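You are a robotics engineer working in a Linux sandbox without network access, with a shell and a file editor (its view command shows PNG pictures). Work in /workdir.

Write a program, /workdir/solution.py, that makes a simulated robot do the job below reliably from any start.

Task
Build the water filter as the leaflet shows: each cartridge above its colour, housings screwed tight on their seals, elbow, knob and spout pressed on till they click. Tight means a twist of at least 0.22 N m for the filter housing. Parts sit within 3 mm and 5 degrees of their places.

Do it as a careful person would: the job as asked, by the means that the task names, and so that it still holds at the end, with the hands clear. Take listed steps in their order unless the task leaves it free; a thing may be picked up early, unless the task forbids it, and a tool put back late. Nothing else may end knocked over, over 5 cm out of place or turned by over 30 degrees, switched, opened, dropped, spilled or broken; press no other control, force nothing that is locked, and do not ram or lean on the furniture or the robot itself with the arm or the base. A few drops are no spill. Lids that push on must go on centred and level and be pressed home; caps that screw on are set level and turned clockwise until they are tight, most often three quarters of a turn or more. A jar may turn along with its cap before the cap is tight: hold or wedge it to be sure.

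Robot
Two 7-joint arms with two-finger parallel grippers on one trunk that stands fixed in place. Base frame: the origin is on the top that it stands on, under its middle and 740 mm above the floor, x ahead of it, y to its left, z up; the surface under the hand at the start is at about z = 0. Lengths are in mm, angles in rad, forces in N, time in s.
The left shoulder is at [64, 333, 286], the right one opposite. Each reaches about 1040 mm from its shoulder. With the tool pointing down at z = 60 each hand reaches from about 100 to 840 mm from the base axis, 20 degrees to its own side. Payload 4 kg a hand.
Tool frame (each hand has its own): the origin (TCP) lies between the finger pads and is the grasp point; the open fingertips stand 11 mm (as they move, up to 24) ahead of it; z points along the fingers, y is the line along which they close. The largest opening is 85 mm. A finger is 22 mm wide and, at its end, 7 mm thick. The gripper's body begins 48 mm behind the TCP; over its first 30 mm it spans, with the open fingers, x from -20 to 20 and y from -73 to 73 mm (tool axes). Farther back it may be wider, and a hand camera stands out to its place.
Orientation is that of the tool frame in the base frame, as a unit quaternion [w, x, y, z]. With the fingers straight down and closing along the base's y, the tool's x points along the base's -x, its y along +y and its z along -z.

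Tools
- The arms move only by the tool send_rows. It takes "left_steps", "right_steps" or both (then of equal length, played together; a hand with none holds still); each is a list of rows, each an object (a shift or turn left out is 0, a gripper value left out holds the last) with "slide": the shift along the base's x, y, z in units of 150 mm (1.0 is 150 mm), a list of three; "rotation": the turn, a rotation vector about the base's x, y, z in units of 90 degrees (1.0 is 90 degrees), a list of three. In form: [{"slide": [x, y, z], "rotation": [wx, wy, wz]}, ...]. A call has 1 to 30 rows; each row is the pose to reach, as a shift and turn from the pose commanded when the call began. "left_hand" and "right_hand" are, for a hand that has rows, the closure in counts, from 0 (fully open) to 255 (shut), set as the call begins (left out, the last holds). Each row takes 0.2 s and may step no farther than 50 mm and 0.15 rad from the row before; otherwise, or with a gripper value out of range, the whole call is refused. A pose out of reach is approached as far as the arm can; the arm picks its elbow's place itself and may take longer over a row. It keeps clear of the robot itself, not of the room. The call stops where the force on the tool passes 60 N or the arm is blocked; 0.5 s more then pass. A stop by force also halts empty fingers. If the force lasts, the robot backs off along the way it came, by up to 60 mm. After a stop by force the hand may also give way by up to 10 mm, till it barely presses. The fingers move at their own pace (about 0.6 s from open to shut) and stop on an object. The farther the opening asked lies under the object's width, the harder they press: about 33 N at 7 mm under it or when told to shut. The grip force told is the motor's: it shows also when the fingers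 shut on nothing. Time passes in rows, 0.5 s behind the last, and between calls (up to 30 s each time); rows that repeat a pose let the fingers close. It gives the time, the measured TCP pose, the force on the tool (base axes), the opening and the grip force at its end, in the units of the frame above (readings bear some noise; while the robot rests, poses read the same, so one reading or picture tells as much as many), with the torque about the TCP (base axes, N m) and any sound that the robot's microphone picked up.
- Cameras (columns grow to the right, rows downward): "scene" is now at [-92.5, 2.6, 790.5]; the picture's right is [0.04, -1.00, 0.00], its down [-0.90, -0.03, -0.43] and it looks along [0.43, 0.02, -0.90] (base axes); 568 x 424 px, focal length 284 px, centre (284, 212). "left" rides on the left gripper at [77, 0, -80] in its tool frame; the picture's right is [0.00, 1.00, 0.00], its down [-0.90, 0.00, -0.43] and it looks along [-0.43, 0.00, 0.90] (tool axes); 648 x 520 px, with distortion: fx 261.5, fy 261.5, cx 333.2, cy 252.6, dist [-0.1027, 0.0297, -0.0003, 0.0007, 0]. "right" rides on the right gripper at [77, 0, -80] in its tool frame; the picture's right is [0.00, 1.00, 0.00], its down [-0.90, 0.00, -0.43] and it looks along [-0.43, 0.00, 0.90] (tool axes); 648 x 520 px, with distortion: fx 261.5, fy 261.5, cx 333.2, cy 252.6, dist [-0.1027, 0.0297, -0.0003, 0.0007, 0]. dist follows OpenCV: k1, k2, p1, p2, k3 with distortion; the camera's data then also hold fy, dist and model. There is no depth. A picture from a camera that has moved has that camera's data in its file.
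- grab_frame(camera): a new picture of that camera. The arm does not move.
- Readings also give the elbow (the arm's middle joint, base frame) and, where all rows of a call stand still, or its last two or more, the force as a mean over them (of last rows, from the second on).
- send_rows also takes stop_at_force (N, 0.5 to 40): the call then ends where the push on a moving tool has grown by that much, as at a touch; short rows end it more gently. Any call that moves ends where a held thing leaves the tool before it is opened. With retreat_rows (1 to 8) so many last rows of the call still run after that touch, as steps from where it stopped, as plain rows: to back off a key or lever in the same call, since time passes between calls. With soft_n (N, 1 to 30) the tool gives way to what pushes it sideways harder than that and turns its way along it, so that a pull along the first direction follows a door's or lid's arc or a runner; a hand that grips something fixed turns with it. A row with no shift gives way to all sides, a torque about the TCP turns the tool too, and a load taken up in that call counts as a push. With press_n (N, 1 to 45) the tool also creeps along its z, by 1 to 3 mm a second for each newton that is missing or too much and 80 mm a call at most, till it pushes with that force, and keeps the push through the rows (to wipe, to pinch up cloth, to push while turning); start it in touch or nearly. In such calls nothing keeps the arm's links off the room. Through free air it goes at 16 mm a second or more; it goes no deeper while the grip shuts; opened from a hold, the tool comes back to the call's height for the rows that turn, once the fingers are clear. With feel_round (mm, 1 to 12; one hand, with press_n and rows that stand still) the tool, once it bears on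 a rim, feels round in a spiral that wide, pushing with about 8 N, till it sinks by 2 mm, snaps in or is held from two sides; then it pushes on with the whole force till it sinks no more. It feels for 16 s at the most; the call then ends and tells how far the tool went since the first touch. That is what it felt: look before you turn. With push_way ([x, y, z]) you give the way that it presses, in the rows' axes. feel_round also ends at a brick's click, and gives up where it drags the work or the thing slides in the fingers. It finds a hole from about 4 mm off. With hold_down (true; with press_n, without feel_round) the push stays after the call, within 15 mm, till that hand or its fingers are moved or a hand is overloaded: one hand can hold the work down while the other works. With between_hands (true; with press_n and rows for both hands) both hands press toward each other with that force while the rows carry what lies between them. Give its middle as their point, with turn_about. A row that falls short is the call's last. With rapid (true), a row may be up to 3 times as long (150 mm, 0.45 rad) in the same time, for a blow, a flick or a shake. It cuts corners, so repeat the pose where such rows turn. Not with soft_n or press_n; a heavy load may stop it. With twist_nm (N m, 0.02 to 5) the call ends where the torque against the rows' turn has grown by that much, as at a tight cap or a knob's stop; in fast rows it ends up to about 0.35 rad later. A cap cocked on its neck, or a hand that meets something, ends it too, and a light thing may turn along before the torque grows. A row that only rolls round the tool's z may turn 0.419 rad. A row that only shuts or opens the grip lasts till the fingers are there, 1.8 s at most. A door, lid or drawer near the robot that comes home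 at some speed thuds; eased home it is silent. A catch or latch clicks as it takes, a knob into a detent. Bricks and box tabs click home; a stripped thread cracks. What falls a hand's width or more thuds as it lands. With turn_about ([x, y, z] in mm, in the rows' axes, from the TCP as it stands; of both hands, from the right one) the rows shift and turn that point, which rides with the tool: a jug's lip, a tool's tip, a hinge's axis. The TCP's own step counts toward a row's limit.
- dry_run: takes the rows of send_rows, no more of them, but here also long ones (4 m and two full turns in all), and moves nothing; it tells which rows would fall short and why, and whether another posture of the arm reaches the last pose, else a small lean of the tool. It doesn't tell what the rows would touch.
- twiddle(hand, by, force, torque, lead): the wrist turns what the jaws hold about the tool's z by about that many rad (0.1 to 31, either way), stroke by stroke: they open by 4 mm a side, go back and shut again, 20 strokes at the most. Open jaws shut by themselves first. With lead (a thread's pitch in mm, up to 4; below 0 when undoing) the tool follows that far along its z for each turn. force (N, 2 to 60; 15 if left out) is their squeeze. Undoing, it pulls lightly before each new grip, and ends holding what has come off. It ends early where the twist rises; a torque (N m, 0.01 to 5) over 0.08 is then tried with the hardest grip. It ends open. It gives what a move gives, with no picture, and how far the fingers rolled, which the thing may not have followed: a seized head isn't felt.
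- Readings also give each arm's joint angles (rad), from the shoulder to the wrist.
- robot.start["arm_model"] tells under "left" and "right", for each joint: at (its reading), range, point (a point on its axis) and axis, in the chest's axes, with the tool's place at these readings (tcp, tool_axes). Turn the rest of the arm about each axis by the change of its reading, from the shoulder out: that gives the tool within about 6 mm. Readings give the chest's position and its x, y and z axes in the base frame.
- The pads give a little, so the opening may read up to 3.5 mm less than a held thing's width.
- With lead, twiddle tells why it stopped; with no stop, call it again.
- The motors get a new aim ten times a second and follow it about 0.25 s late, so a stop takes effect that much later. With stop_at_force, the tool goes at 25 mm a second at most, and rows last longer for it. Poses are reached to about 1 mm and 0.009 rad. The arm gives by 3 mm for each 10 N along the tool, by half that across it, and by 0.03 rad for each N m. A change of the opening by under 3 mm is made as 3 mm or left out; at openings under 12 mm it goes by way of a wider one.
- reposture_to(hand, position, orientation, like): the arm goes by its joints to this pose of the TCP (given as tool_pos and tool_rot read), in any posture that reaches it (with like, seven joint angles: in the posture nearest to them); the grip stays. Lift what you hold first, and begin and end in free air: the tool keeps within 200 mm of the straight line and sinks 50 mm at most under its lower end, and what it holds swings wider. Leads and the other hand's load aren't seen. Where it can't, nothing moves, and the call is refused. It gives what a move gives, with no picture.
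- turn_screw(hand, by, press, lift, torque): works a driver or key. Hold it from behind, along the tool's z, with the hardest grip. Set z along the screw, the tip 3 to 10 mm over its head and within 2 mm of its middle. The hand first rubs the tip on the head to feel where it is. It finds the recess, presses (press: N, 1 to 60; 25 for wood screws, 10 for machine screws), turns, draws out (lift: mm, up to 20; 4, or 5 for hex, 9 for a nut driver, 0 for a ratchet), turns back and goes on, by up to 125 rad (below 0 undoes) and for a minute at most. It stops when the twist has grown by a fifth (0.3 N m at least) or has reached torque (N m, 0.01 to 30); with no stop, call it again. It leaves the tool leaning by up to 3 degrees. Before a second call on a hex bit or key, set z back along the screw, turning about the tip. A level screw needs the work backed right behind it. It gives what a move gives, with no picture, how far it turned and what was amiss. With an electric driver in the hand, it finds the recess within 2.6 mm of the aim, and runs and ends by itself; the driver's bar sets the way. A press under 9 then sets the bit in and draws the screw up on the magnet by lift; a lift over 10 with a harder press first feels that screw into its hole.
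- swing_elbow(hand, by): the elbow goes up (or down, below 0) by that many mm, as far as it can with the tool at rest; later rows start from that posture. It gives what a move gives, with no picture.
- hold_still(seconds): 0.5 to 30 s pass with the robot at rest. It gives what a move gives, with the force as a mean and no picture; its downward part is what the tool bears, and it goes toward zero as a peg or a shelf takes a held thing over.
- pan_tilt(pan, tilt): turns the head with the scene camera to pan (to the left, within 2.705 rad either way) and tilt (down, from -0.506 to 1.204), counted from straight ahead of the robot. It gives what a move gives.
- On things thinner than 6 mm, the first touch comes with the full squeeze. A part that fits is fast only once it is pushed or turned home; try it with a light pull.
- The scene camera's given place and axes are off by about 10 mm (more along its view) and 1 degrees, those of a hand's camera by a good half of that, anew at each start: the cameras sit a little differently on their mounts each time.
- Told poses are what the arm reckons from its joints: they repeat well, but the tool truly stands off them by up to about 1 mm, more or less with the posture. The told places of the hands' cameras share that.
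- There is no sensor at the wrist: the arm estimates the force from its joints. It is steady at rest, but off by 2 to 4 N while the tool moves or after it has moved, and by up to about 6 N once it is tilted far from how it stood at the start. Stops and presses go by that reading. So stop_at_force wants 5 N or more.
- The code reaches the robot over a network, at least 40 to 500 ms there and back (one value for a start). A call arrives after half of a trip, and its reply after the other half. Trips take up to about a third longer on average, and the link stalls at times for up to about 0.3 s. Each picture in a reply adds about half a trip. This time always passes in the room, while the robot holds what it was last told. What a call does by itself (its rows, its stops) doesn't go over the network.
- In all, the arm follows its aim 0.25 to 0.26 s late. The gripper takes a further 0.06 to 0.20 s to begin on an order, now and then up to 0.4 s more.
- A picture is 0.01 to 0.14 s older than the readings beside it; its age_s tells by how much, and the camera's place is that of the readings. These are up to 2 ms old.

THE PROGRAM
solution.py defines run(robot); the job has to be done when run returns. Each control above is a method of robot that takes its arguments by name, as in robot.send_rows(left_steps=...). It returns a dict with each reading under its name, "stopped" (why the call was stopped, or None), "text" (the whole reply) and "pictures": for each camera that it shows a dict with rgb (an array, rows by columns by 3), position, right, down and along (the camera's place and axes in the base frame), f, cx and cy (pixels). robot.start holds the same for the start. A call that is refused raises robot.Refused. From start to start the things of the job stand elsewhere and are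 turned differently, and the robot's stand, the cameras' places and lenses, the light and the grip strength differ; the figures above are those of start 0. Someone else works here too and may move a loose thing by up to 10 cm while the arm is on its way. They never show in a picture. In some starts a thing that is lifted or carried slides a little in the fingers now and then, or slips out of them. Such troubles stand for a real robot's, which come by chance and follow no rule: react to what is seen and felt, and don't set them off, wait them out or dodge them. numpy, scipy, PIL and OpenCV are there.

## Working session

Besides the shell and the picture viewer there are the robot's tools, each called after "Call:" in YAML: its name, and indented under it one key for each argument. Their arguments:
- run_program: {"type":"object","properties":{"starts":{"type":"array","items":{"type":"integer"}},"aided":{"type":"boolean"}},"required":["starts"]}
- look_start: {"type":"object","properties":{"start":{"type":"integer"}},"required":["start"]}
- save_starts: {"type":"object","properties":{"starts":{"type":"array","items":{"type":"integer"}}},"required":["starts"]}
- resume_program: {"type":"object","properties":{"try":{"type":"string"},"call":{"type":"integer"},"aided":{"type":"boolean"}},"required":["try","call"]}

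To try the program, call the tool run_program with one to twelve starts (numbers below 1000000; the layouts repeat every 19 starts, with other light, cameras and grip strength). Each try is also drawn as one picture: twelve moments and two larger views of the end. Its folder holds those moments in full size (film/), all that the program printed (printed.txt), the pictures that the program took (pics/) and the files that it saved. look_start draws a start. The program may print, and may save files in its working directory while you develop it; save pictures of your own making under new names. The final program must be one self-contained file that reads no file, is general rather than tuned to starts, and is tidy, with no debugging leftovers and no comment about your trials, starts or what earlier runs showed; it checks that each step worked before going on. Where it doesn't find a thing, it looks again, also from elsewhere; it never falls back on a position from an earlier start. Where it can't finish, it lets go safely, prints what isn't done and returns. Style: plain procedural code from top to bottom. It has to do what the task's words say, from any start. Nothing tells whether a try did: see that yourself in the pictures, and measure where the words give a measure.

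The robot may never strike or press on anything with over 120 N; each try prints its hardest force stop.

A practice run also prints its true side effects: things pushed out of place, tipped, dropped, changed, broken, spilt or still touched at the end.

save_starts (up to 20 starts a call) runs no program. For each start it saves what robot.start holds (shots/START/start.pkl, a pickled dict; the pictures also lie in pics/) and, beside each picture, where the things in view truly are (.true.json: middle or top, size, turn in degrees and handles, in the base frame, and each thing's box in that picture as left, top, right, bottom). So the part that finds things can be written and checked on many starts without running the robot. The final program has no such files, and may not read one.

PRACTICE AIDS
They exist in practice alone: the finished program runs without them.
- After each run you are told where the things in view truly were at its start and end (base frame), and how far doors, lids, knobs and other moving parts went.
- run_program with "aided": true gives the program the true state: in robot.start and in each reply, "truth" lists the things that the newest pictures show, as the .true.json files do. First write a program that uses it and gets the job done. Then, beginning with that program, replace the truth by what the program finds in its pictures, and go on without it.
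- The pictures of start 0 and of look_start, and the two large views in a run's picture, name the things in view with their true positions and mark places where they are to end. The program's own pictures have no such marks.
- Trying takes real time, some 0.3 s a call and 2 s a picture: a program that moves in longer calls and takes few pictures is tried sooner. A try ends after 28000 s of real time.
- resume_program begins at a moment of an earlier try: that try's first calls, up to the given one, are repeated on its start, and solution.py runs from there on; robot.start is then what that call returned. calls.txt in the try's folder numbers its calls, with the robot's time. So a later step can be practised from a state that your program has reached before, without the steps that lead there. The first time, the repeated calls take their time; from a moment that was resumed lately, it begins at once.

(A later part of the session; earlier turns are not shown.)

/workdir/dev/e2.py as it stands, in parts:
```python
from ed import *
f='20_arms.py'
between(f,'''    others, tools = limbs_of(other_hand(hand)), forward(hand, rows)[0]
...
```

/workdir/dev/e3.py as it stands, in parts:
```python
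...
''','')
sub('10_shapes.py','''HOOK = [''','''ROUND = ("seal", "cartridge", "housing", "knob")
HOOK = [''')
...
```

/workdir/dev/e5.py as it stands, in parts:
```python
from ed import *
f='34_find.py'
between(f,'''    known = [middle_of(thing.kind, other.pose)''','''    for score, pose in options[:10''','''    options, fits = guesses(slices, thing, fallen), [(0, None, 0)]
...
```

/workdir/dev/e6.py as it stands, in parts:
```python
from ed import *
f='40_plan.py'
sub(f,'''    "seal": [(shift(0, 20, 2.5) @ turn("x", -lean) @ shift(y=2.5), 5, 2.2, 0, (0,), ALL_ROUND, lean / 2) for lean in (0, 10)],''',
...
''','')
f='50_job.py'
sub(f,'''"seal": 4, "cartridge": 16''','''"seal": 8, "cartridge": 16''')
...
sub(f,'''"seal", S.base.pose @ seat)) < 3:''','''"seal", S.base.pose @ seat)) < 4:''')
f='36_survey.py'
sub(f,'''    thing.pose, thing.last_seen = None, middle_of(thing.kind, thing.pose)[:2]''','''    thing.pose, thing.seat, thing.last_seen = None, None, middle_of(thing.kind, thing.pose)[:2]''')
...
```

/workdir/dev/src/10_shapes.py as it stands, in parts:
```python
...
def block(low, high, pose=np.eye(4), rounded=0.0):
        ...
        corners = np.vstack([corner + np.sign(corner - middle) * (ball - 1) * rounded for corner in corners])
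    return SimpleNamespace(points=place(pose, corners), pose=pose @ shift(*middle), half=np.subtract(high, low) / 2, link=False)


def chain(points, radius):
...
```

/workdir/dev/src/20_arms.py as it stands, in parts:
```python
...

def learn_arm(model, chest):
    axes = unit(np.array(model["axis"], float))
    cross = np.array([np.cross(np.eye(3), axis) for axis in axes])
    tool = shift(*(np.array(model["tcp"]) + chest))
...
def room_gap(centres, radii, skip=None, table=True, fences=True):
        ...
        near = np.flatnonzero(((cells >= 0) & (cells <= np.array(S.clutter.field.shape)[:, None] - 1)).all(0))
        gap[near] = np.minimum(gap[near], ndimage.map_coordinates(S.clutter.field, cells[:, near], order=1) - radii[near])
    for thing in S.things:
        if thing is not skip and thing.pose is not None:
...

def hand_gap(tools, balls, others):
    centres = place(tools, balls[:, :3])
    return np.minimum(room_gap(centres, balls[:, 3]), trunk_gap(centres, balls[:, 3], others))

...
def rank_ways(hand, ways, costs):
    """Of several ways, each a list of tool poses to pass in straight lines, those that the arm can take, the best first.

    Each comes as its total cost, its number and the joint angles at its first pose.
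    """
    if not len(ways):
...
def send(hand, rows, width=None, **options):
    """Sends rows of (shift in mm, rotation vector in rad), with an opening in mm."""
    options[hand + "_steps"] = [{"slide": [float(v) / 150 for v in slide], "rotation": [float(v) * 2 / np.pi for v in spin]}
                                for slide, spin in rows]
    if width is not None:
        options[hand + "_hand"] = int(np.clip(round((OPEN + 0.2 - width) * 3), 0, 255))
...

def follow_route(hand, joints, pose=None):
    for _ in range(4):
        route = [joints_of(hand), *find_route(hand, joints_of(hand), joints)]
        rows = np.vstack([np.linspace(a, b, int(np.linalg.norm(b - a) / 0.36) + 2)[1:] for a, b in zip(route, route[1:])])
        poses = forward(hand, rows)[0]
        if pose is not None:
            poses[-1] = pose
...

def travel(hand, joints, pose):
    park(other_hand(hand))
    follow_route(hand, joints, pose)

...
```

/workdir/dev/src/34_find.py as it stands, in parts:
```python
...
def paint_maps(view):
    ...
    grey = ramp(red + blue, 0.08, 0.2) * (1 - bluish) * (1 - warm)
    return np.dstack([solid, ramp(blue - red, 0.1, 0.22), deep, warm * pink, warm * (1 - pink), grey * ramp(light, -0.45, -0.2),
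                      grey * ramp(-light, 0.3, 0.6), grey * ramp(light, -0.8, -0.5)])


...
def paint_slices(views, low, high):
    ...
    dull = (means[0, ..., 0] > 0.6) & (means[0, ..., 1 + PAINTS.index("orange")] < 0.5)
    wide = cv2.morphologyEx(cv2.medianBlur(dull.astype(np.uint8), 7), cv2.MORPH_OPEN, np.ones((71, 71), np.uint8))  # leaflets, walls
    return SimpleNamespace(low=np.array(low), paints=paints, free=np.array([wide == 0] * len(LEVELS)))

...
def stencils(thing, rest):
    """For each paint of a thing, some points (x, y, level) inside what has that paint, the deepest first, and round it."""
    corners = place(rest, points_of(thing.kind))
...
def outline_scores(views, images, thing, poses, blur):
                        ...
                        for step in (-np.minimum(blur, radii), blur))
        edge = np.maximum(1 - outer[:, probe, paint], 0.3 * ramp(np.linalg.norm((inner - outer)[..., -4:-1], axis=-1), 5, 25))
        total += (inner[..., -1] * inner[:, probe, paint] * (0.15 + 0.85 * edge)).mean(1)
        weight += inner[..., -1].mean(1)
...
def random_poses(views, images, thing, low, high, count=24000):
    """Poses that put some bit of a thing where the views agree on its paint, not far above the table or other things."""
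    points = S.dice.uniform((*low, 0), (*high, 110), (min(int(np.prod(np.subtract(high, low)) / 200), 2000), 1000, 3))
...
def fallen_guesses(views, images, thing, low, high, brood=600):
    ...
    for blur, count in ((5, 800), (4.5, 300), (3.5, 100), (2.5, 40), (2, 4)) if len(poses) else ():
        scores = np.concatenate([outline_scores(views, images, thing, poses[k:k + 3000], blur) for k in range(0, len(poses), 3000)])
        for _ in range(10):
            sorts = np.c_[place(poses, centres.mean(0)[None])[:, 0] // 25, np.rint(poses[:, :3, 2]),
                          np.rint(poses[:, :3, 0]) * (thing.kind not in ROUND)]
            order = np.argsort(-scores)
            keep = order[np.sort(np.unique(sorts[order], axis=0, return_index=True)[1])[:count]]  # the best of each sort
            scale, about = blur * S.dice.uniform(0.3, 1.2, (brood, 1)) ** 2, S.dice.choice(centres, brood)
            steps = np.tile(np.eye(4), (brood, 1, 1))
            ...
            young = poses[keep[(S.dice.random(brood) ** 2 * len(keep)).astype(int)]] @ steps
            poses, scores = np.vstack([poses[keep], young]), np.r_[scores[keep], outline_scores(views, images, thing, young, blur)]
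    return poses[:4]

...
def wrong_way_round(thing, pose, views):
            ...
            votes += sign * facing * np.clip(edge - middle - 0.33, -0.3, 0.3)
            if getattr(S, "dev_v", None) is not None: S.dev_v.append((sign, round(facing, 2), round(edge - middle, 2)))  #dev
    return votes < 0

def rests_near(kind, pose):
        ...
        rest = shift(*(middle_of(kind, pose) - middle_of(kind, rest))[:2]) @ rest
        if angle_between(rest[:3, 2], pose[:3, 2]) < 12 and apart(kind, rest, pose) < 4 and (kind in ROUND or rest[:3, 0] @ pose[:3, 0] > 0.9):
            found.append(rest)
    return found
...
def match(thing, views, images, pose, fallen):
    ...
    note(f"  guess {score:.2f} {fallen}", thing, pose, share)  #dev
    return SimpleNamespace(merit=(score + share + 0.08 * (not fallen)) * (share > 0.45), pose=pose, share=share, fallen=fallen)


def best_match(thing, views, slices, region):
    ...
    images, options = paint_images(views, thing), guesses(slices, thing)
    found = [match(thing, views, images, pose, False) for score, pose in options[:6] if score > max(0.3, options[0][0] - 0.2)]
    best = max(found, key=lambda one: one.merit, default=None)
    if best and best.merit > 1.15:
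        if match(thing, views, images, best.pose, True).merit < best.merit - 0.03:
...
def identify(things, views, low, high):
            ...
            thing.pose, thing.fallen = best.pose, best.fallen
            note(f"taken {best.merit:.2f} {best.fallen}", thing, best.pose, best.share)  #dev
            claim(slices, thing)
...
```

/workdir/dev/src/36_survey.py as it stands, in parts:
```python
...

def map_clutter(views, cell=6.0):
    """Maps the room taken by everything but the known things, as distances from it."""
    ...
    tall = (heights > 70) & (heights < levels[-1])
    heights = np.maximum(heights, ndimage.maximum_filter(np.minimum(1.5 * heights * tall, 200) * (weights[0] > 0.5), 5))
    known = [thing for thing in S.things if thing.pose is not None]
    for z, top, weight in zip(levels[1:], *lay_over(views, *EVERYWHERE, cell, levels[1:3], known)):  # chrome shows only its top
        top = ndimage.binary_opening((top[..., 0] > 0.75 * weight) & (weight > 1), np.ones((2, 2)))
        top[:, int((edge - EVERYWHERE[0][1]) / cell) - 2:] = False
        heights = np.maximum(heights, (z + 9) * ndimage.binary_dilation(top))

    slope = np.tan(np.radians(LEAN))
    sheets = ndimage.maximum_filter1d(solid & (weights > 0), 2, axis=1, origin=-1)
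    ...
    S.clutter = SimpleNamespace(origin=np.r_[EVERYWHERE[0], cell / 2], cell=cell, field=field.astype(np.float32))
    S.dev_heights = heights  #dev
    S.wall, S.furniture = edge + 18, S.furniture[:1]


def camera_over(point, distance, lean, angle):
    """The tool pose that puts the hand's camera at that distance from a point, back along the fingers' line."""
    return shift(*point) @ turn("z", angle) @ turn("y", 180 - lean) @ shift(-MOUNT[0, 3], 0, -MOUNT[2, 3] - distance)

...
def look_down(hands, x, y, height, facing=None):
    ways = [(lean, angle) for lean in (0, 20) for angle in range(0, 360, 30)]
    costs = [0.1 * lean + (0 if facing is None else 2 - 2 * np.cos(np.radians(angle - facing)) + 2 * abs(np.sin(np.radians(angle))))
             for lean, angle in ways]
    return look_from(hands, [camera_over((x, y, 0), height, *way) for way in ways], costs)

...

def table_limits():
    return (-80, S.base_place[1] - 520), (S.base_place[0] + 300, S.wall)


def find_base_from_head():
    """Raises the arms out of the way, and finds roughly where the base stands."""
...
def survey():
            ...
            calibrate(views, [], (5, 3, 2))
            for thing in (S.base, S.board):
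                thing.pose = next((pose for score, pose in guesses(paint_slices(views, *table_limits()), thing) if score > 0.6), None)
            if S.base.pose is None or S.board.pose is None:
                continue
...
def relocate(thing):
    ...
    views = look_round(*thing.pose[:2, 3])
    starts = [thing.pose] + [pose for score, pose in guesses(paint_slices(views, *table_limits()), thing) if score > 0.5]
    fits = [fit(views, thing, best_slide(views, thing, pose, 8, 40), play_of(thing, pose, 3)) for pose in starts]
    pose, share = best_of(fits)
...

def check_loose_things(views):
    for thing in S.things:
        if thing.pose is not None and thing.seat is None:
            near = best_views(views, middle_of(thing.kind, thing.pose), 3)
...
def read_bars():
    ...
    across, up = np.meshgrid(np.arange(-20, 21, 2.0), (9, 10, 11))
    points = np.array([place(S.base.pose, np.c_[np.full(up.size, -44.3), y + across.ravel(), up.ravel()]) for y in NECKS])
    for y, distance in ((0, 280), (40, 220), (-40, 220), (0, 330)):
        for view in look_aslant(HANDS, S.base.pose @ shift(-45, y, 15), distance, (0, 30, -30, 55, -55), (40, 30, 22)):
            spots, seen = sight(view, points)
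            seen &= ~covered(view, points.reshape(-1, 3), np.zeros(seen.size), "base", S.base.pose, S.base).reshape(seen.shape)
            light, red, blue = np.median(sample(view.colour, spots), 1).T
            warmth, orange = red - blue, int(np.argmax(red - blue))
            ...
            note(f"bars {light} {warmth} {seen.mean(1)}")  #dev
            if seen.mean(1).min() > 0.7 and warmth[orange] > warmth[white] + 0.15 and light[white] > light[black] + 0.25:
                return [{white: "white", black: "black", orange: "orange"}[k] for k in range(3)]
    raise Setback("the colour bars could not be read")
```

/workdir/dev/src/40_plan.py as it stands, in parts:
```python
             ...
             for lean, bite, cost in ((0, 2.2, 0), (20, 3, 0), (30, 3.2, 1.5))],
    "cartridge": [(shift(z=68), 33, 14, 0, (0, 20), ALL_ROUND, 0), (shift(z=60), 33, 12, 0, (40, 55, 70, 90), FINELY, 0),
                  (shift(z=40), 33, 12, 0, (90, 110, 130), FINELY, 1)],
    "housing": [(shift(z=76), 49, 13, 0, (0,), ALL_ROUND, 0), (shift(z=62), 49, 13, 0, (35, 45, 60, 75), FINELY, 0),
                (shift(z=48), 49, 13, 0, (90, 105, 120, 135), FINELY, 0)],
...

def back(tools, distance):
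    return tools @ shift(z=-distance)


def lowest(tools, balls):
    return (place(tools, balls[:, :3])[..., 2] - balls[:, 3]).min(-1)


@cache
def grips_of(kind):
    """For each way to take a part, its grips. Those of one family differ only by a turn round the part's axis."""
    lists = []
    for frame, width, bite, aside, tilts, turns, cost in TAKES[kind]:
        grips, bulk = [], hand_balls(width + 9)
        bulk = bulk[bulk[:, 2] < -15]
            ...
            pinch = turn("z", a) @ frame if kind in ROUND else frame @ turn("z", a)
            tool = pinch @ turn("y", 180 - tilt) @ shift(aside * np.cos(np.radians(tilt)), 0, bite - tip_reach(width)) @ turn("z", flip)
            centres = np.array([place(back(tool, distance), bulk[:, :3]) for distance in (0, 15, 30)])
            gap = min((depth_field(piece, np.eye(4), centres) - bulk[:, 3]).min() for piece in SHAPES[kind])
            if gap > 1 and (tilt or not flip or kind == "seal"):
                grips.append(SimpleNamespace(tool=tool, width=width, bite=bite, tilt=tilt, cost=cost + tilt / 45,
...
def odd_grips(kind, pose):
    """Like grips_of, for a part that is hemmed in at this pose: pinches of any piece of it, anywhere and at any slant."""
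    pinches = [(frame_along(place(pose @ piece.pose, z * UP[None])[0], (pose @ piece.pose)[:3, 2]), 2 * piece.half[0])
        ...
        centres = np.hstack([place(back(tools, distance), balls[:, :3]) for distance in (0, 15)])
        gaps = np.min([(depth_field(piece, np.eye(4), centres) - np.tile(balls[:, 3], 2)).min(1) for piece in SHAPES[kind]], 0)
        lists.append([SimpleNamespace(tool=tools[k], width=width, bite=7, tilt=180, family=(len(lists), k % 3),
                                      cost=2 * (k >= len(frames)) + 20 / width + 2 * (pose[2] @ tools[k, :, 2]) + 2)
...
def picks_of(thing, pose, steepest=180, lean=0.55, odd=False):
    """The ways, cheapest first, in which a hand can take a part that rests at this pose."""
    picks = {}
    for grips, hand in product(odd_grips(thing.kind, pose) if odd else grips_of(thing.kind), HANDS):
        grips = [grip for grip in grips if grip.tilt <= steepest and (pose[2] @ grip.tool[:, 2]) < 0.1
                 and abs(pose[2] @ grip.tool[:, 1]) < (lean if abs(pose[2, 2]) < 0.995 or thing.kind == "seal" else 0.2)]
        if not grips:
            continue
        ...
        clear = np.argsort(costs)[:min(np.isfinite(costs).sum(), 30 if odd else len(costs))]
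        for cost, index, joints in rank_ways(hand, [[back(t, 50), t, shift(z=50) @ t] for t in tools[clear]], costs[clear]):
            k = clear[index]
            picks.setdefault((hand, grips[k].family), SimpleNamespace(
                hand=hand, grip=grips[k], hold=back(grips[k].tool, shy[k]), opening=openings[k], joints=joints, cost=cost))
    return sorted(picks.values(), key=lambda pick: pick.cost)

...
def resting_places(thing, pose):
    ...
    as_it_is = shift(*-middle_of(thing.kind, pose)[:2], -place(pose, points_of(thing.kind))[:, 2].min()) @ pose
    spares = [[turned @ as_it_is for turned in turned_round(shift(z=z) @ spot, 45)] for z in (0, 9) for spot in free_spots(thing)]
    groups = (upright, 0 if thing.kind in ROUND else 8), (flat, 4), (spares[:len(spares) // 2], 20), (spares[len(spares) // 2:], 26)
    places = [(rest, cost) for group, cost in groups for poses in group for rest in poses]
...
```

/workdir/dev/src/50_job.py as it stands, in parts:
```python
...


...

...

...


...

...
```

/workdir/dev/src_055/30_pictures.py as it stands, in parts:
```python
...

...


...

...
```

```bash
cd /workdir/dev; cat > /tmp/e.py <<'E'
from ed import *
f='10_shapes.py'
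sub(f,'''    return SimpleNamespace(points=place(pose, corners), pose=pose @ shift(*middle), half=np.subtract(high, low) / 2, link=False)
''','''    return SimpleNamespace(points=place(pose, corners), pose=pose @ shift(*middle),
                           half=np.subtract(high, low) / 2, link=False)
''')
f='20_arms.py'
sub(f,'''        gap[near] = np.minimum(gap[near], ndimage.map_coordinates(S.clutter.field, cells[:, near], order=1) - radii[near])
''','''        distance = ndimage.map_coordinates(S.clutter.field, cells[:, near], order=1)
        gap[near] = np.minimum(gap[near], distance - radii[near])
''')
sub(f,'''    """Of several ways, each a list of tool poses to pass in straight lines, those that the arm can take, the best first.

    Each comes as its total cost, its number and the joint angles at its first pose.
''','''    """Of several ways, each a list of tool poses to pass in straight lines, those that the arm can take.

    The best comes first, and each as its total cost, its number and the joint angles at its first pose.
''')
sub(f,'''    options[hand + "_steps"] = [{"slide": [float(v) / 150 for v in slide], "rotation": [float(v) * 2 / np.pi for v in spin]}
                                for slide, spin in rows]
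''','''    options[hand + "_steps"] = [{"slide": [float(v) / 150 for v in slide],
                                 "rotation": [float(v) * 2 / np.pi for v in spin]} for slide, spin in rows]
''')
sub(f,'''        rows = np.vstack([np.linspace(a, b, int(np.linalg.norm(b - a) / 0.36) + 2)[1:] for a, b in zip(route, route[1:])])
''','''        rows = np.vstack([np.linspace(a, b, int(np.linalg.norm(b - a) / 0.36) + 2)[1:]
                          for a, b in zip(route, route[1:])])
''')
sub(f,'''def learn_arm(model, chest):
''','''def learn_arm(model, chest):
    """An arm's joint axes and its tool's pose in the base frame, at the readings of the robot's model."""
''')
sub(f,'''def hand_gap(tools, balls, others):
''','''def hand_gap(tools, balls, others):
    """The least gap round these spheres, which ride on the tool, at each of its poses."""
''')
sub(f,'''def follow_route(hand, joints, pose=None):
''','''def follow_route(hand, joints, pose=None):
    """Takes an arm to a posture by a clear way, and plans anew if it balks."""
''')
sub(f,'''def travel(hand, joints, pose):
''','''def travel(hand, joints, pose):
    """Only one arm works at a time: the other one is parked first."""
''')
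f='30_pictures.py'
sub(f,'''    balls.append([(0, 0, 35, 52), (0, 0, 70, 50), (52, 0, 98, 30)] + [(15 - z / 4, 0, z, 34) for z in range(100, 700, 35)])
''','''    balls.append([(0, 0, 35, 52), (0, 0, 70, 50), (52, 0, 98, 30)])
    balls.append([(15 - z / 4, 0, z, 34) for z in range(100, 700, 35)])
''')
between(f,'''    return Record(camera=camera, told=told''','''def look(camera):''','''    return Record(camera=camera, told=told, colour=colour, rgb=picture["rgb"], robot=robot_balls(), shade=None,
                  tool=tool,  #dev
                  held=held, focus=np.array([picture["f"], picture.get("fy", picture["f"])]),
                  centre=np.array([picture["cx"], picture["cy"]]), dist=np.array(picture.get("dist", np.zeros(5))))


''')
sub(f,'''    flat = spots.reshape(len(spots), -1, 2).astype(np.float32)
    return cv2.remap(image, flat, None, cv2.INTER_LINEAR, borderMode=outside).reshape(spots.shape[:-1] + image.shape[2:])
''','''    """The image's values at these pixels."""
    flat = spots.reshape(len(spots), -1, 2).astype(np.float32)
    values = cv2.remap(image, flat, None, cv2.INTER_LINEAR, borderMode=outside)
    return values.reshape(spots.shape[:-1] + image.shape[2:])
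''')
sub(f,'''    reach = cv2.remap(shade(view), (spots / COARSE).reshape(len(spots), -1, 2).astype(np.float32), None, cv2.INTER_NEAREST)
''','''    cells = (spots / COARSE).reshape(len(spots), -1, 2).astype(np.float32)
    reach = cv2.remap(shade(view), cells, None, cv2.INTER_NEAREST)
''')
f='32_fit.py'
sub(f,'''            test = (np.linalg.norm(points + rays * np.maximum(nearest, 0)[:, None] - middle, axis=1) < size + 1) & ~hidden
            test &= (owners != index) | (number > 0)
''','''            miss = np.linalg.norm(points + rays * np.maximum(nearest, 0)[:, None] - middle, axis=1)
            test = (miss < size + 1) & ~hidden & ((owners != index) | (number > 0))
''')
sub(f,'''    image = view.rgb.astype(np.float32)
    profile = sum(sample(image, (spots + k * along)[:, None] + steps[:, None] * normals[:, None]) for k in (-1, 0, 1)) / 3
''','''    image, across = view.rgb.astype(np.float32), steps[:, None] * normals[:, None]
    profile = sum(sample(image, (spots + k * along)[:, None] + across) for k in (-1, 0, 1)) / 3
''')
sub(f,'''    """The pose slid over the table, by up to so much across and along its y, to where its outline meets the most edges."""''',
'''    """The pose slid over the table, by up to so much across and along its y, onto the most edges."""''')
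sub(f,'''        spots, image = pixels(view, place(inverse(eye(view)), edges.points[::2] + slides[:, None])), view.rgb.astype(np.float32)
''','''        image = view.rgb.astype(np.float32)
        spots = pixels(view, place(inverse(eye(view)), edges.points[::2] + slides[:, None]))
''')
sub(f,'''    score = ((sample(light, spots + 3 * normals) - sample(light, spots - 3 * normals)) * (spots[..., 1] < len(light) - 3)).sum(1)
''','''    rise = sample(light, spots + 3 * normals) - sample(light, spots - 3 * normals)
    score = (rise * (spots[..., 1] < len(light) - 3)).sum(1)
''')
sub(f,'''    spread = np.r_[np.tile([8, 8, 8, 1.5, 1.5, 1.5], len(cameras)), np.tile([50, 50, 0.001, 0.001, 0.001, 30], len(things))]
''','''    spread = np.array([8, 8, 8, 1.5, 1.5, 1.5] * len(cameras) + [50, 50, 0.001, 0.001, 0.001, 30] * len(things))
''')
sub(f,'''        steps = robust_step(np.vstack(slopes), np.concatenate(offsets), np.concatenate(weights), now, spread, 0.4 + reach / 2)
        steps = steps.reshape(-1, 6)
''','''        slopes, offsets, weights = (np.concatenate(v) for v in (slopes, offsets, weights))
        steps = robust_step(slopes, offsets, weights, now, spread, 0.4 + reach / 2).reshape(-1, 6)
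''')
f='34_find.py'
sub(f,'''    return np.dstack([solid, ramp(blue - red, 0.1, 0.22), deep, warm * pink, warm * (1 - pink), grey * ramp(light, -0.45, -0.2),
                      grey * ramp(-light, 0.3, 0.6), grey * ramp(light, -0.8, -0.5)])
''','''    return np.dstack([solid, ramp(blue - red, 0.1, 0.22), deep, warm * pink, warm * (1 - pink),
                      grey * ramp(light, -0.45, -0.2), grey * ramp(-light, 0.3, 0.6), grey * ramp(light, -0.8, -0.5)])
''')
sub(f,'''    wide = cv2.morphologyEx(cv2.medianBlur(dull.astype(np.uint8), 7), cv2.MORPH_OPEN, np.ones((71, 71), np.uint8))  # leaflets, walls
''','''    dull = cv2.medianBlur(dull.astype(np.uint8), 7)
    wide = cv2.morphologyEx(dull, cv2.MORPH_OPEN, np.ones((71, 71), np.uint8))  # leaflets and walls
''')
sub(f,'''    """For each paint of a thing, some points (x, y, level) inside what has that paint, the deepest first, and round it."""''',
'''    """For each paint of a thing, some points (x, y, level) inside that paint, the deepest first, and round it."""''')
sub(f,'''        edge = np.maximum(1 - outer[:, probe, paint], 0.3 * ramp(np.linalg.norm((inner - outer)[..., -4:-1], axis=-1), 5, 25))
''','''        contrast = np.linalg.norm((inner - outer)[..., -4:-1], axis=-1)
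        edge = np.maximum(1 - outer[:, probe, paint], 0.3 * ramp(contrast, 5, 25))
''')
sub(f,'''    """Poses that put some bit of a thing where the views agree on its paint, not far above the table or other things."""''',
'''    """Poses that put some bit of a thing where the views agree on its paint, close to the table or other things."""''')
sub(f,'''        scores = np.concatenate([outline_scores(views, images, thing, poses[k:k + 3000], blur) for k in range(0, len(poses), 3000)])
''','''        scores = np.concatenate([outline_scores(views, images, thing, poses[k:k + 3000], blur)
                                 for k in range(0, len(poses), 3000)])
''')
sub(f,'''            keep = order[np.sort(np.unique(sorts[order], axis=0, return_index=True)[1])[:count]]  # the best of each sort
''','''            firsts = np.unique(sorts[order], axis=0, return_index=True)[1]  # the best of each sort
            keep = order[np.sort(firsts)[:count]]
''')
sub(f,'''            poses, scores = np.vstack([poses[keep], young]), np.r_[scores[keep], outline_scores(views, images, thing, young, blur)]
''','''            poses = np.vstack([poses[keep], young])
            scores = np.r_[scores[keep], outline_scores(views, images, thing, young, blur)]
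''')
sub(f,'''        if angle_between(rest[:3, 2], pose[:3, 2]) < 12 and apart(kind, rest, pose) < 4 and (kind in ROUND or rest[:3, 0] @ pose[:3, 0] > 0.9):
''','''        same_side = kind in ROUND or rest[:3, 0] @ pose[:3, 0] > 0.9
        if same_side and angle_between(rest[:3, 2], pose[:3, 2]) < 12 and apart(kind, rest, pose) < 4:
''')
sub(f,'''    return SimpleNamespace(merit=(score + share + 0.08 * (not fallen)) * (share > 0.45), pose=pose, share=share, fallen=fallen)
''','''    merit = (score + share + 0.08 * (not fallen)) * (share > 0.45)
    return SimpleNamespace(merit=merit, pose=pose, fallen=fallen)
''')
sub(f,'''thing, best.pose, best.share)  #dev''','''thing, best.pose, 0)  #dev''')
sub(f,'''    found = [match(thing, views, images, pose, False) for score, pose in options[:6] if score > max(0.3, options[0][0] - 0.2)]
''','''    found = [match(thing, views, images, pose, False)
             for score, pose in options[:6] if score > max(0.3, options[0][0] - 0.2)]
''')
sub(f,'''            if getattr(S, "dev_v", None) is not None: S.dev_v.append((sign, round(facing, 2), round(edge - middle, 2)))  #dev
''','')
f='36_survey.py'
between(f,'''def map_clutter(views, cell=6.0):''','''def camera_over(''','''def clutter_heights(views, solid, weights, levels, cell):
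    """For each cell of the table, how high something other than the known things stands on it."""
    known = [thing for thing in S.things if thing.pose is not None]
    k, i, j = np.nonzero(solid)
    gap, points = np.full(len(k), FAR), np.c_[EVERYWHERE[0] + cell * np.c_[i, j], levels[k]]
    for thing in known:
        gap_to_pieces(SHAPES[thing.kind], thing.pose, points, np.zeros(len(k)), gap)
    solid[k, i, j] = gap > np.where(k == 0, 14, 0)
    footprints = ndimage.binary_opening(solid[0], np.ones((2, 2)))
    heights = (levels[0] + 18 * (np.cumprod(solid, 0).sum(0) - 0.5)) * footprints
    tall = (heights > 70) & (heights < levels[-1])
    return np.maximum(heights, ndimage.maximum_filter(np.minimum(1.5 * heights * tall, 200) * (weights[0] > 0.5), 5))


def chrome_heights(views, levels, cell):
    """The same for low things of chrome, which mirror the mat and show only their tops."""
    known, heights = [thing for thing in S.things if thing.pose is not None], 0
    for z, sums, weight in zip(levels, *lay_over(views, *EVERYWHERE, cell, levels, known)):
        top = ndimage.binary_opening((sums[..., 0] > 0.75 * weight) & (weight > 1), np.ones((2, 2)))
        top[:, int((S.wall - 18 - EVERYWHERE[0][1]) / cell) - 2:] = False
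        heights = np.maximum(heights, (z + 9) * ndimage.binary_dilation(top))
    return heights


def with_leaflets(heights, solid, levels, cell):
    """These heights, with a slope wherever a leaflet leans behind the base."""
    slope = np.tan(np.radians(LEAN))
    sheets = ndimage.maximum_filter1d(solid, 2, axis=1, origin=-1)
    sheets[:, :int((S.base_place[0] - EVERYWHERE[0][0]) / cell)] = False
    sheets = np.all([ndimage.shift(sheet, (-round(z * slope / cell), 0), order=0, cval=1)
                     for sheet, z in zip(sheets, levels)], 0)
    behind = np.maximum.accumulate(ndimage.binary_opening(sheets, np.ones((1, 8))), 0)
    behind = ndimage.minimum_filter1d(ndimage.maximum_filter1d(behind, 15, axis=1), 13, axis=1)
    heights = np.where(ndimage.maximum_filter(behind, (7, 5)), np.minimum(heights, 8), heights)
    return np.where(behind, (np.cumsum(behind, 0) - 0.5) * cell / slope, heights)


def map_clutter(views, cell=6.0):
    """Maps the room taken by everything but the known things, as distances from it."""
    levels, edge = np.arange(3, 200, 18.0), mat_edge(views)
    S.wall, S.furniture = edge + 18, S.furniture[:1]
    sums, weights = lay_over(views, *EVERYWHERE, cell, levels)
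    solid = (sums[..., 0] >= 0.6 * weights) & (weights - sums[..., 0] < 1)
    solid[:, :, int((edge - EVERYWHERE[0][1]) / cell) - 2:] = False
    heights = np.maximum(clutter_heights(views, solid, weights, levels, cell), chrome_heights(views, levels[1:3], cell))
    heights = with_leaflets(heights, solid & (weights > 0), levels, cell)
    field = ndimage.distance_transform_edt((np.arange(75) + 0.5) * cell > heights[..., None], cell) - cell / 2
    S.clutter = SimpleNamespace(origin=np.r_[EVERYWHERE[0], cell / 2], cell=cell, field=field.astype(np.float32))
    S.dev_heights = heights  #dev


''')
# simpler: pass what each helper needs
sub(f,'''def clutter_heights(views, solid, weights, levels, cell):
    """For each cell of the table, how high something other than the known things stands on it."""
    known = [thing for thing in S.things if thing.pose is not None]
    k, i, j = np.nonzero(solid)
    gap, points = np.full(len(k), FAR), np.c_[EVERYWHERE[0] + cell * np.c_[i, j], levels[k]]
    for thing in known:
        gap_to_pieces(SHAPES[thing.kind], thing.pose, points, np.zeros(len(k)), gap)
    solid[k, i, j] = gap > np.where(k == 0, 14, 0)
    footprints''','''def solid_cells(sums, weights, known, levels, cell):
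    """For each level and cell, whether all views agree that something is there which is not a known thing."""
    solid = (sums[..., 0] >= 0.6 * weights) & (weights - sums[..., 0] < 1)
    k, i, j = np.nonzero(solid)
    gap, points = np.full(len(k), FAR), np.c_[EVERYWHERE[0] + cell * np.c_[i, j], levels[k]]
    for thing in known:
        gap_to_pieces(SHAPES[thing.kind], thing.pose, points, np.zeros(len(k)), gap)
    solid[k, i, j] = gap > np.where(k == 0, 14, 0)
    return solid


def clutter_heights(solid, seen, levels):
    """For each cell of the table, how high something stands on it. Tall things get a margin."""
    footprints''')
sub(f,'''np.minimum(1.5 * heights * tall, 200) * (weights[0] > 0.5), 5))''','''np.minimum(1.5 * heights * tall, 200) * seen, 5))''')
sub(f,'''def chrome_heights(views, levels, cell):
    """The same for low things of chrome, which mirror the mat and show only their tops."""
    known, heights = [thing for thing in S.things if thing.pose is not None], 0
''','''def chrome_heights(views, known, on_mat, levels, cell):
    """The same for low things of chrome, which mirror the mat and show only their tops."""
    heights = 0
''')
sub(f,'''        top[:, int((S.wall - 18 - EVERYWHERE[0][1]) / cell) - 2:] = False
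        heights = np.maximum(heights, (z + 9) * ndimage.binary_dilation(top))''','''        heights = np.maximum(heights, (z + 9) * ndimage.binary_dilation(top & on_mat))''')
sub(f,'''    S.wall, S.furniture = edge + 18, S.furniture[:1]
    sums, weights = lay_over(views, *EVERYWHERE, cell, levels)
    solid = (sums[..., 0] >= 0.6 * weights) & (weights - sums[..., 0] < 1)
    solid[:, :, int((edge - EVERYWHERE[0][1]) / cell) - 2:] = False
    heights = np.maximum(clutter_heights(views, solid, weights, levels, cell), chrome_heights(views, levels[1:3], cell))
''','''    known = [thing for thing in S.things if thing.pose is not None]
    sums, weights = lay_over(views, *EVERYWHERE, cell, levels)
    on_mat = np.arange(weights.shape[2]) < int((edge - EVERYWHERE[0][1]) / cell) - 2
    solid = solid_cells(sums, weights, known, levels, cell) & on_mat
    heights = np.maximum(clutter_heights(solid, weights[0] > 0.5, levels),
                         chrome_heights(views, known, on_mat, levels[1:3], cell))
''')
sub(f,'''    S.dev_heights = heights  #dev
''','''    S.dev_heights = heights  #dev
    S.wall, S.furniture = edge + 18, S.furniture[:1]
''')
sub(f,'''    ways = [(lean, angle) for lean in (0, 20) for angle in range(0, 360, 30)]
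    costs = [0.1 * lean + (0 if facing is None else 2 - 2 * np.cos(np.radians(angle - facing)) + 2 * abs(np.sin(np.radians(angle))))
             for lean, angle in ways]
''','''    """A list with a view of a place from above, if possible with the hand facing that way."""
    ways = list(product((0, 20), range(0, 360, 30)))
    leans, angles = np.array(ways).T
    costs = 0.1 * leans
    if facing is not None:
        costs += 2 - 2 * np.cos(np.radians(angles - facing)) + 2 * np.abs(np.sin(np.radians(angles)))
''')
sub(f,'''            for thing in (S.base, S.board):
                thing.pose = next((pose for score, pose in guesses(paint_slices(views, *table_limits()), thing) if score > 0.6), None)
''','''            for thing in (S.base, S.board):
                thing.pose = next(iter(poses_on_table(views, thing, 0.6)), None)
''')
sub(f,'''def find_base_from_head():''','''def poses_on_table(views, thing, least):
    """Rough poses, the best first, at which the views show the base or the board."""
    return [pose for score, pose in guesses(paint_slices(views, *table_limits()), thing) if score > least]


def find_base_from_head():''')
sub(f,'''    starts = [thing.pose] + [pose for score, pose in guesses(paint_slices(views, *table_limits()), thing) if score > 0.5]
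''','''    starts = [thing.pose] + poses_on_table(views, thing, 0.5)
''')
sub(f,'''    points = np.array([place(S.base.pose, np.c_[np.full(up.size, -44.3), y + across.ravel(), up.ravel()]) for y in NECKS])
''','''    bar = np.c_[np.full(up.size, -44.3), across.ravel(), up.ravel()]
    points = np.array([place(S.base.pose @ shift(y=y), bar) for y in NECKS])
''')
sub(f,'''            seen &= ~covered(view, points.reshape(-1, 3), np.zeros(seen.size), "base", S.base.pose, S.base).reshape(seen.shape)
''','''            hidden = covered(view, points.reshape(-1, 3), np.zeros(seen.size), "base", S.base.pose, S.base)
            seen &= ~hidden.reshape(seen.shape)
''')
sub(f,'''            if seen.mean(1).min() > 0.7 and warmth[orange] > warmth[white] + 0.15 and light[white] > light[black] + 0.25:
''','''            distinct = warmth[orange] > warmth[white] + 0.15 and light[white] > light[black] + 0.25
            if distinct and seen.mean(1).min() > 0.7:
''')
sub(f,'''def check_loose_things(views):
''','''def check_loose_things(views):
    """Measures anew what these views show of the loose things; a part that has gone is marked as lost."""
''')
sub(f,'''def table_limits():
''','''def table_limits():
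    """Two corners of the part of the table on which things are sought."""
''')
f='40_plan.py'
sub(f,'''    "cartridge": [(shift(z=68), 33, 14, 0, (0, 20), ALL_ROUND, 0), (shift(z=60), 33, 12, 0, (40, 55, 70, 90), FINELY, 0),
''','''    "cartridge": [(shift(z=68), 33, 14, 0, (0, 20), ALL_ROUND, 0),
                  (shift(z=60), 33, 12, 0, (40, 55, 70, 90), FINELY, 0),
''')
sub(f,'''            tool = pinch @ turn("y", 180 - tilt) @ shift(aside * np.cos(np.radians(tilt)), 0, bite - tip_reach(width)) @ turn("z", flip)
''','''            offset = shift(aside * np.cos(np.radians(tilt)), 0, bite - tip_reach(width))
            tool = pinch @ turn("y", 180 - tilt) @ offset @ turn("z", flip)
''')
sub(f,'''    """Like grips_of, for a part that is hemmed in at this pose: pinches of any piece of it, anywhere and at any slant."""''',
'''    """Like grips_of, for a part that is hemmed in at this pose: pinches of any piece of it, at any slant."""''')
sub(f,'''        gaps = np.min([(depth_field(piece, np.eye(4), centres) - np.tile(balls[:, 3], 2)).min(1) for piece in SHAPES[kind]], 0)
''','''        gaps = part_gap(kind, np.eye(4), centres, np.tile(balls[:, 3], 2))
''')
sub(f,'''            gap = min((depth_field(piece, np.eye(4), centres) - bulk[:, 3]).min() for piece in SHAPES[kind])
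            if gap > 1 and (tilt or not flip or kind == "seal"):''','''            if part_gap(kind, np.eye(4), centres, bulk[:, 3]).min() > 1 and (tilt or not flip or kind == "seal"):''')
sub(f,'''        centres = place(tools, fingers[:, :3])
        gaps = np.min([(depth_field(piece, thing.pose, centres) - fingers[:, 3]).min(1) for piece in SHAPES[thing.kind]], 0)
''','''        gaps = part_gap(thing.kind, thing.pose, place(tools, fingers[:, :3]), fingers[:, 3])
''')
sub(f,'''def back(tools, distance):
    return tools @ shift(z=-distance)


def lowest(tools, balls):
    return (place(tools, balls[:, :3])[..., 2] - balls[:, 3]).min(-1)
''','''def back(tools, distance):
    """Tool poses drawn back along the fingers."""
    return tools @ shift(z=-distance)


def lowest(tools, balls):
    """How low these spheres, which ride on the tool, reach at each of its poses."""
    return (place(tools, balls[:, :3])[..., 2] - balls[:, 3]).min(-1)


def part_gap(kind, pose, centres, radii):
    """The least gap, for each row of spheres, to a part at this pose."""
    return np.min([(depth_field(piece, pose, centres) - radii).min(1) for piece in SHAPES[kind]], 0)
''')
sub(f,'''    picks = {}
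''','''    picks, lean = {}, lean if abs(pose[2, 2]) < 0.995 or thing.kind == "seal" else 0.2
''')
sub(f,'''        grips = [grip for grip in grips if grip.tilt <= steepest and (pose[2] @ grip.tool[:, 2]) < 0.1
                 and abs(pose[2] @ grip.tool[:, 1]) < (lean if abs(pose[2, 2]) < 0.995 or thing.kind == "seal" else 0.2)]
''','''        grips = [grip for grip in grips
                 if grip.tilt <= steepest and pose[2] @ grip.tool[:, 2] < 0.1 and abs(pose[2] @ grip.tool[:, 1]) < lean]
''')
sub(f,'''        for cost, index, joints in rank_ways(hand, [[back(t, 50), t, shift(z=50) @ t] for t in tools[clear]], costs[clear]):
''','''        ways = [[back(tool, 50), tool, shift(z=50) @ tool] for tool in tools[clear]]
        for cost, index, joints in rank_ways(hand, ways, costs[clear]):
''')
sub(f,'''            picks.setdefault((hand, grips[k].family), SimpleNamespace(
                hand=hand, grip=grips[k], hold=back(grips[k].tool, shy[k]), opening=openings[k], joints=joints, cost=cost))
''','''            pick = SimpleNamespace(hand=hand, grip=grips[k], hold=back(grips[k].tool, shy[k]), opening=openings[k],
                                   joints=joints, cost=cost)
            picks.setdefault((hand, grips[k].family), pick)
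''')
sub(f,'''    spares = [[turned @ as_it_is for turned in turned_round(shift(z=z) @ spot, 45)] for z in (0, 9) for spot in free_spots(thing)]
    groups = (upright, 0 if thing.kind in ROUND else 8), (flat, 4), (spares[:len(spares) // 2], 20), (spares[len(spares) // 2:], 26)
''','''    spares = [[turned @ as_it_is for turned in turned_round(spot, 45)] for spot in free_spots(thing)]
    raised = [[shift(z=9) @ spare for spare in poses] for poses in spares]
    groups = (upright, 0 if thing.kind in ROUND else 8), (flat, 4), (spares, 20), (raised, 26)
''')
sub(f,'''    ways = np.array(list(product((0, -10, 10, -17, 17, -25, 25), (0, -15, 15, -30, 30), range(0, 360, 90), (0, -4, 4, -8, 8))))
''','''    leans, tilts, asides = (0, -10, 10, -17, 17, -25, 25), (0, -15, 15, -30, 30), (0, -4, 4, -8, 8)
    ways = np.array(list(product(leans, tilts, range(0, 360, 90), asides)))
''')
sub(f,'''    tools[:, :3, :3], tools[:, 1, 3] = Rotation.from_euler("XYZ", ways[:, :3] + (0, 180, 0), degrees=True).as_matrix(), ways[:, 3]
''','''    tools[:, :3, :3] = Rotation.from_euler("XYZ", ways[:, :3] + (0, 180, 0), degrees=True).as_matrix()
    tools[:, 1, 3] = ways[:, 3]
''')
f='50_job.py'
sub(f,'''ENTRY = {"seal": 8, "cartridge": 16, "housing": 6, "knob": 12, "elbow": 14, "spout": 14}  # a part meets its place this high
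''','''# How high above its place a part first meets it.
ENTRY = {"seal": 8, "cartridge": 16, "housing": 6, "knob": 12, "elbow": 14, "spout": 14}
''')
sub(f,'''def pick_up(thing, pick):
''','''def pick_up(thing, pick):
    """Looks at a part again on the way to it, grips it, checks the grip, and lifts it."""
''')
sub(f,'''        if glide(hand, tool, 6, stop_at_force=25)["stopped"] and np.linalg.norm(tool_pose(hand)[:3, 3] - tool[:3, 3]) > 3:
''','''        stopped = glide(hand, tool, 6, stop_at_force=25)["stopped"]
        if stopped and np.linalg.norm(tool_pose(hand)[:3, 3] - tool[:3, 3]) > 3:
''')
sub(f,'''    if thing.kind == "seal" and abs(pick.hold[2, 1]) < 0.1:  # the fingertips go down till they just touch what the seal lies on
''','''    if thing.kind == "seal" and abs(pick.hold[2, 1]) < 0.1:  # the fingertips just touch what the seal lies on
''')
sub(f,'''            fits += [fit_held(hand, view, thing.looks, (x, z, 0)) for x, z in product(slides, slides) if 0 < np.hypot(x, z) < reach + 4]
''','''            fits += [fit_held(hand, view, thing.looks, (x, z, 0))
                     for x, z in product(slides, slides) if 0 < np.hypot(x, z) < reach + 4]
''')
sub(f,'''    """How a seal is seen round its neck, flat on the deck or hung askew on the rim, and the share of its outline that fits."""''',
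'''    """How a seal is seen round its neck, flat on the deck or hung askew on the rim, and how well that fits."""''')
sub(f,'''    tools = [shift(*seal.pose[:3, 3] + 45 * UP) @ turn("z", angle + 90 + flip) @ turn("y", 180 - tilt) @ shift(z=-tip_reach(38))
             for flip, tilt in ways]
''','''    tips = shift(*seal.pose[:3, 3] + 45 * UP) @ turn("z", angle + 90)
    tools = [back(tips @ turn("z", flip) @ turn("y", 180 - tilt), tip_reach(38)) for flip, tilt in ways]
''')
sub(f,'''    """Hooks the seal's far side over the neck, draws it snug, levels it and lets it drop. If it hangs askew, pats it down."""''',
'''    """Hooks the seal's far side over the neck, draws it snug, levels it and lets it drop.
    If it then hangs askew, pats it down."""''')
sub(f,'''    """Presses a part home with the grip, and lets go; if the fingers slide first, presses with their tips on its shoulder."""''',
'''    """Presses a part home with the grip, and lets go.
    If the fingers slide before it clicks, presses with their tips on its shoulder."""''')
sub(f,'''    """Presses a part on till it clicks. If it then points the wrong way, turns it about its stem and presses it home again."""''',
'''    """Presses a part on till it clicks.
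    If it then points the wrong way, turns it about its stem and presses it home again."""''')
sub(f,'''    S.arms = {hand: learn_arm(robot.start["arm_model"][hand], np.array(robot.start["chest position"])) for hand in HANDS}
''','''    chest = np.array(robot.start["chest position"])
    S.arms = {hand: learn_arm(robot.start["arm_model"][hand], chest) for hand in HANDS}
''')
sub(f,'''def begin(robot):
''','''def begin(robot):
    """Starts knowing nothing of where things are."""
''')
sub(f,'''def height_over(hand, target):
''','''def height_over(hand, target):
    """How far the held part still is above the target."""
''')
E
cp -r src /tmp/src_pre; PYTHONPATH=. python /tmp/e.py; ./mk.sh; awk 'length>120 && !/#dev/ {print FILENAME":"FNR": "$0}' src/*.py; cat a2.py; cat g3.py; head -20 t1.py
```

```text
# replay the survey's thinking on logged views
exec(open('t3.py').read())
def resurvey(name):
    global scan_table
    r=Run(name); begin(S.robot); S.base_place=r_bp=pickle.load(open(r.dir+'/notes.pkl','rb'))['base_place']; S.furniture=[None]
    V=[r.view(i) for i in r.pics]; V=[v for v in V if v.camera!='scene'][:12]
    truth=[t for v in V for t in v.truth]
    scan_table=lambda off=0: V if off==0 else []
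    global note
    LOG=[]
    def note(text,thing=None,pose=None,share=0):
        if text.startswith('taken'): LOG.append(f'{thing.name[:5]}{text[5:].replace(" False","")}/{share:.2f}' if float(text.split()[1])<1.4 or 'True' in text else '')
    t0=time.process_time(); survey(); out=[]
    TN={'housing':'filter housing','seal':'housing seal','white cartridge':'sediment cartridge','black cartridge':'carbon cartridge','orange cartridge':'mineral cartridge','knob':'valve knob','elbow':'inlet elbow','spout':'swivel spout'}
    for t in S.things:
        if t.pose is None: out.append(t.name+' MISSING'); continue
        m=(t.pose@shift(*{'elbow':(8.75,0,21),'spout':(22.5,0,65),'base':(0,0,25),'board':(0,0,12),'housing':(0,0,46),'cartridge':(0,0,40),'knob':(0,0,11.5),'seal':(0,0,2.5)}[t.kind]))[:3,3]
        d=min((m-u['centre'] for u in truth if u['name']==TN.get(t.name,t.name)),key=np.linalg.norm)
        if np.linalg.norm(d)>1.8 or t.kind=='base': out.append(f'{t.name} {d.round(1)}')
    print(name,round(time.process_time()-t0),out,[l for l in LOG if l],flush=True)
    pickle.dump(dict(world=[(t.kind,t.name,t.pose) for t in S.things],heights=S.dev_heights,wall=S.wall,base_place=S.base_place,read=S.read,start=S.robot.start),open(f'worlds/{int(name.split("start")[1])%19}.pkl','wb'))
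if __name__=='__main__':
    for n in sys.argv[1:]: resurvey(n)
exec(open('t3.py').read())
ims=[]
for name in sys.argv[1:]:
    r=Run(name); nt=[x for x in r.notes if x['text']=='found'][-1]; r.world(nt)
    V=[r.view(i) for i in r.pics if i<=nt['pic']]; V=[v for v in V if v.camera!='scene']; S.furniture=[None]
    map_clutter(V); H=S.dev_heights
    j0=int((S.base_place[1]-600+800)/6); sl=np.s_[20:135,j0:j0+175]
    im=np.dstack([H*3,r.heights*3,r.heights*3])[sl]
    ims.append(cv2.resize(im[::-1,::-1].astype(np.float32),None,fx=2,fy=2,interpolation=cv2.INTER_NEAREST))
save('/tmp/a.png',tile(ims,5))
import glob,pickle,time,json,sys
src=''.join(open(f).read() for f in sorted(glob.glob('/workdir/dev/src/*.py')))+open('/workdir/dev/aid.py').read()
exec(src)
class R: pass
def load(n):
    r=R(); r.start=pickle.load(open(f'/workdir/shots/{n}/start.pkl','rb'))
    tr={}
    for c in ('scene','left','right'):
        for t in json.load(open(f'/workdir/shots/{n}/pics/000_{c}.true.json'))['things']: tr[(t['name'],tuple(t['centre']))]=t
    r.start['truth']=list(tr.values()); boot(r); truth_world(r); return r
```

```bash
cd /workdir/dev; sed -i "s#glob.glob('/workdir/dev/src/\*.py')#glob.glob(__import__('os').environ.get('SRC','/workdir/dev/src')+'/*.py')#" t1.py; cat > eq.py <<'E'
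exec(open('t3.py').read())
import hashlib
def H(x): return hashlib.md5(np.round(np.array(x,float),3).tobytes()).hexdigest()[:6]
for name in ('055_start102','055_start111'):
    r=Run(name); begin(S.robot); S.base_place=pickle.load(open(r.dir+'/notes.pkl','rb'))['base_place']; S.furniture=[block((900,0,0),(901,1,1))]; S.wall=r.L and 900
    V=[r.view(i) for i in r.pics[:15]]; bars=V[14]; V=[v for v in V if v.camera!='scene'][:12]
    scan_table=lambda off=0: V
    survey(); out=[H([t.pose for t in S.things]),H(S.dev_heights),S.wall]
    look_aslant=lambda *a:[bars]; out.append(read_bars())
    for t in (S.things[2],S.things[9],S.things[10]):
        out.append(H([p.cost for p in picks_of(t,t.pose)])); out.append(H([p.cost for p in picks_of(t,t.pose,odd=True)])); out.append(H(resting_places(t,t.pose)[0]))
    t=S.things[9]; out.append(H(shove_starts(t,shift(*t.pose[:3,3]),14)[0]))
    look_from=lambda h,p,c:(p,c); out+= [H(x) for x in look_down(HANDS,1,2,300,180)+look_down(HANDS,1,2,300)]
    print(out)
E
(SRC=/tmp/src_pre python eq.py > /tmp/eq1.txt 2>&1 &); python eq.py; sleep 5; cat /tmp/eq1.txt
```

```text
['053b35', '1cedf3', np.float64(506.0), ['white', 'black', 'orange'], '7e12ad', '1ed516', '4fdb15', 'd41d8c', '7b9371', '5a4386', 'bd2093', '95cc61', '4b7cda', '69d16e', '1d26a1', '4c9ec5', '1d26a1', '8855b4']
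['ece545', '8ef006', np.float64(806.0), ['white', 'black', 'orange'], '037827', '1cace2', '1c0453', '96da46', 'b5d5ed', '01438d', '803ccf', '101d23', 'b88850', '914e4d', '1d26a1', '4c9ec5', '1d26a1', '8855b4']
['053b35', '1cedf3', np.float64(506.0), ['white', 'black', 'orange'], '7e12ad', '1ed516', '4fdb15', 'd41d8c', '7b9371', '5a4386', 'bd2093', '95cc61', '4b7cda', '69d16e', '1d26a1', '4c9ec5', '1d26a1', '8855b4']
['ece545', '8ef006', np.float64(806.0), ['white', 'black', 'orange'], '037827', '1cace2', '1c0453', '96da46', 'b5d5ed', '01438d', '803ccf', '101d23', 'b88850', '914e4d', '1d26a1', '4c9ec5', '1d26a1', '8855b4']
```

```bash
cd /workdir/dev; cat > x7.py <<'E'
exec(open('/workdir/dev/resume.py').read())
FROM=('055_start104',696)
def body():
    k=S.things[8]
    for rest in (lying('knob'), turned_over('knob',np.eye(4))):
        targets=[t@rest for spot in free_spots(k) for t in turned_round(spot,45)]
        targets=[t@turn('z',a) for t in targets for a in range(0,360,30)]
        move=choose_move(k,picks_of(k,k.pose),targets,np.zeros(len(targets)))
        pick_up(k,move.pick); set_aside(move.pick.hand,move.targets,move.costs)
        p=k.pose; lose(k); print(search(k),'axis was',p[:3,2],'is',k.pose[:3,2])
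    k.pose=turned_over('knob',k.pose)   # a wrong belief
    print(install(*steps_of_job(['white','black','orange'])[-3]))
E
./mk.sh x7
```

```text
(no output)
```

Call:
resume_program:
  try: "055_start104"
  call: 696
  aided: true

```text
start 104: the program crashed; ended at 1366 s after 59 calls; force stops 0; side effects: none; picture: runs/059_start104/film.png
truly, at the start (base frame, mm): housing seal middle [256.0, 164.0, 19.0], turned -91.0 degrees; sediment cartridge middle [42.0, -188.0, 40.0], turned 129.0 degrees; housing seal middle [254.0, 79.0, 19.0], turned -91.0 degrees; carbon cartridge middle [146.0, -1.0, 40.0], turned 163.0 degrees; housing seal middle [253.0, -6.0, 19.0], turned -91.0 degrees; mineral cartridge middle [453.0, 205.0, 40.0], turned 147.0 degrees; filter housing middle [348.0, 316.0, 26.0], turned 180.0 degrees; filter housing middle [140.0, 197.0, 26.0], turned 55.0 degrees; filter housing middle [191.0, 365.0, 26.0], turned 33.0 degrees; inlet elbow middle [265.0, 433.0, 8.0], turned 150.0 degrees; valve knob middle [428.0, -154.0, 12.0], turned 20.0 degrees; swivel spout middle [112.0, -147.0, 9.0], turned 48.0 degrees; filter base middle [365.0, 60.0, 25.0], turned -90.0 degrees; seal board middle [254.0, 79.0, 12.0], turned -91.0 degrees; filter leaflet middle [605.0, 116.0, 133.0], turned -94.0 degrees; tap cover middle [400.0, -335.0, 19.0], turned -90.0 degrees
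truly, at the end (base frame, mm): sediment cartridge middle [363.0, 146.0, 74.0], turned 170.0 degrees; carbon cartridge middle [364.0, 61.0, 74.0], turned -148.0 degrees; mineral cartridge middle [363.0, -24.0, 74.0], turned 119.0 degrees; filter housing middle [363.0, 146.0, 85.0], turned -170.0 degrees; filter housing middle [364.0, -24.0, 85.0], turned 76.0 degrees; filter housing middle [364.0, 61.0, 85.0], turned 122.0 degrees; inlet elbow middle [265.0, 433.0, 8.0], turned 150.0 degrees; valve knob middle [252.0, -176.0, 14.0], turned -90.0 degrees; swivel spout middle [112.0, -147.0, 9.0], turned 48.0 degrees; new tap cartridge middle [243.0, -345.0, 37.0], turned -90.0 degrees; knurled clamp ring middle [320.0, -340.0, 12.0], turned -90.0 degrees; filter base middle [364.0, 61.0, 25.0], turned -90.0 degrees; tap cover middle [400.0, -335.0, 19.0], turned -90.0 degrees; seal board middle [255.0, 79.0, 12.0], turned -91.0 degrees; slip washer middle [240.0, -410.0, 3.0], turned -90.0 degrees; tap handle middle [450.0, -445.0, 13.0], turned -90.0 degrees
True axis was [ 1.   -0.02 -0.  ] is [ 0.15 -0.04  0.99]
Traceback (most recent call last):
  File "<string>", line 22, in run
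  File "solution.py", line 2486, in body
    pick_up(k,move.pick); set_aside(move.pick.hand,move.targets,move.costs)
              ^^^^^^^^^
AttributeError: 'NoneType' object has no attribute 'pick'
```

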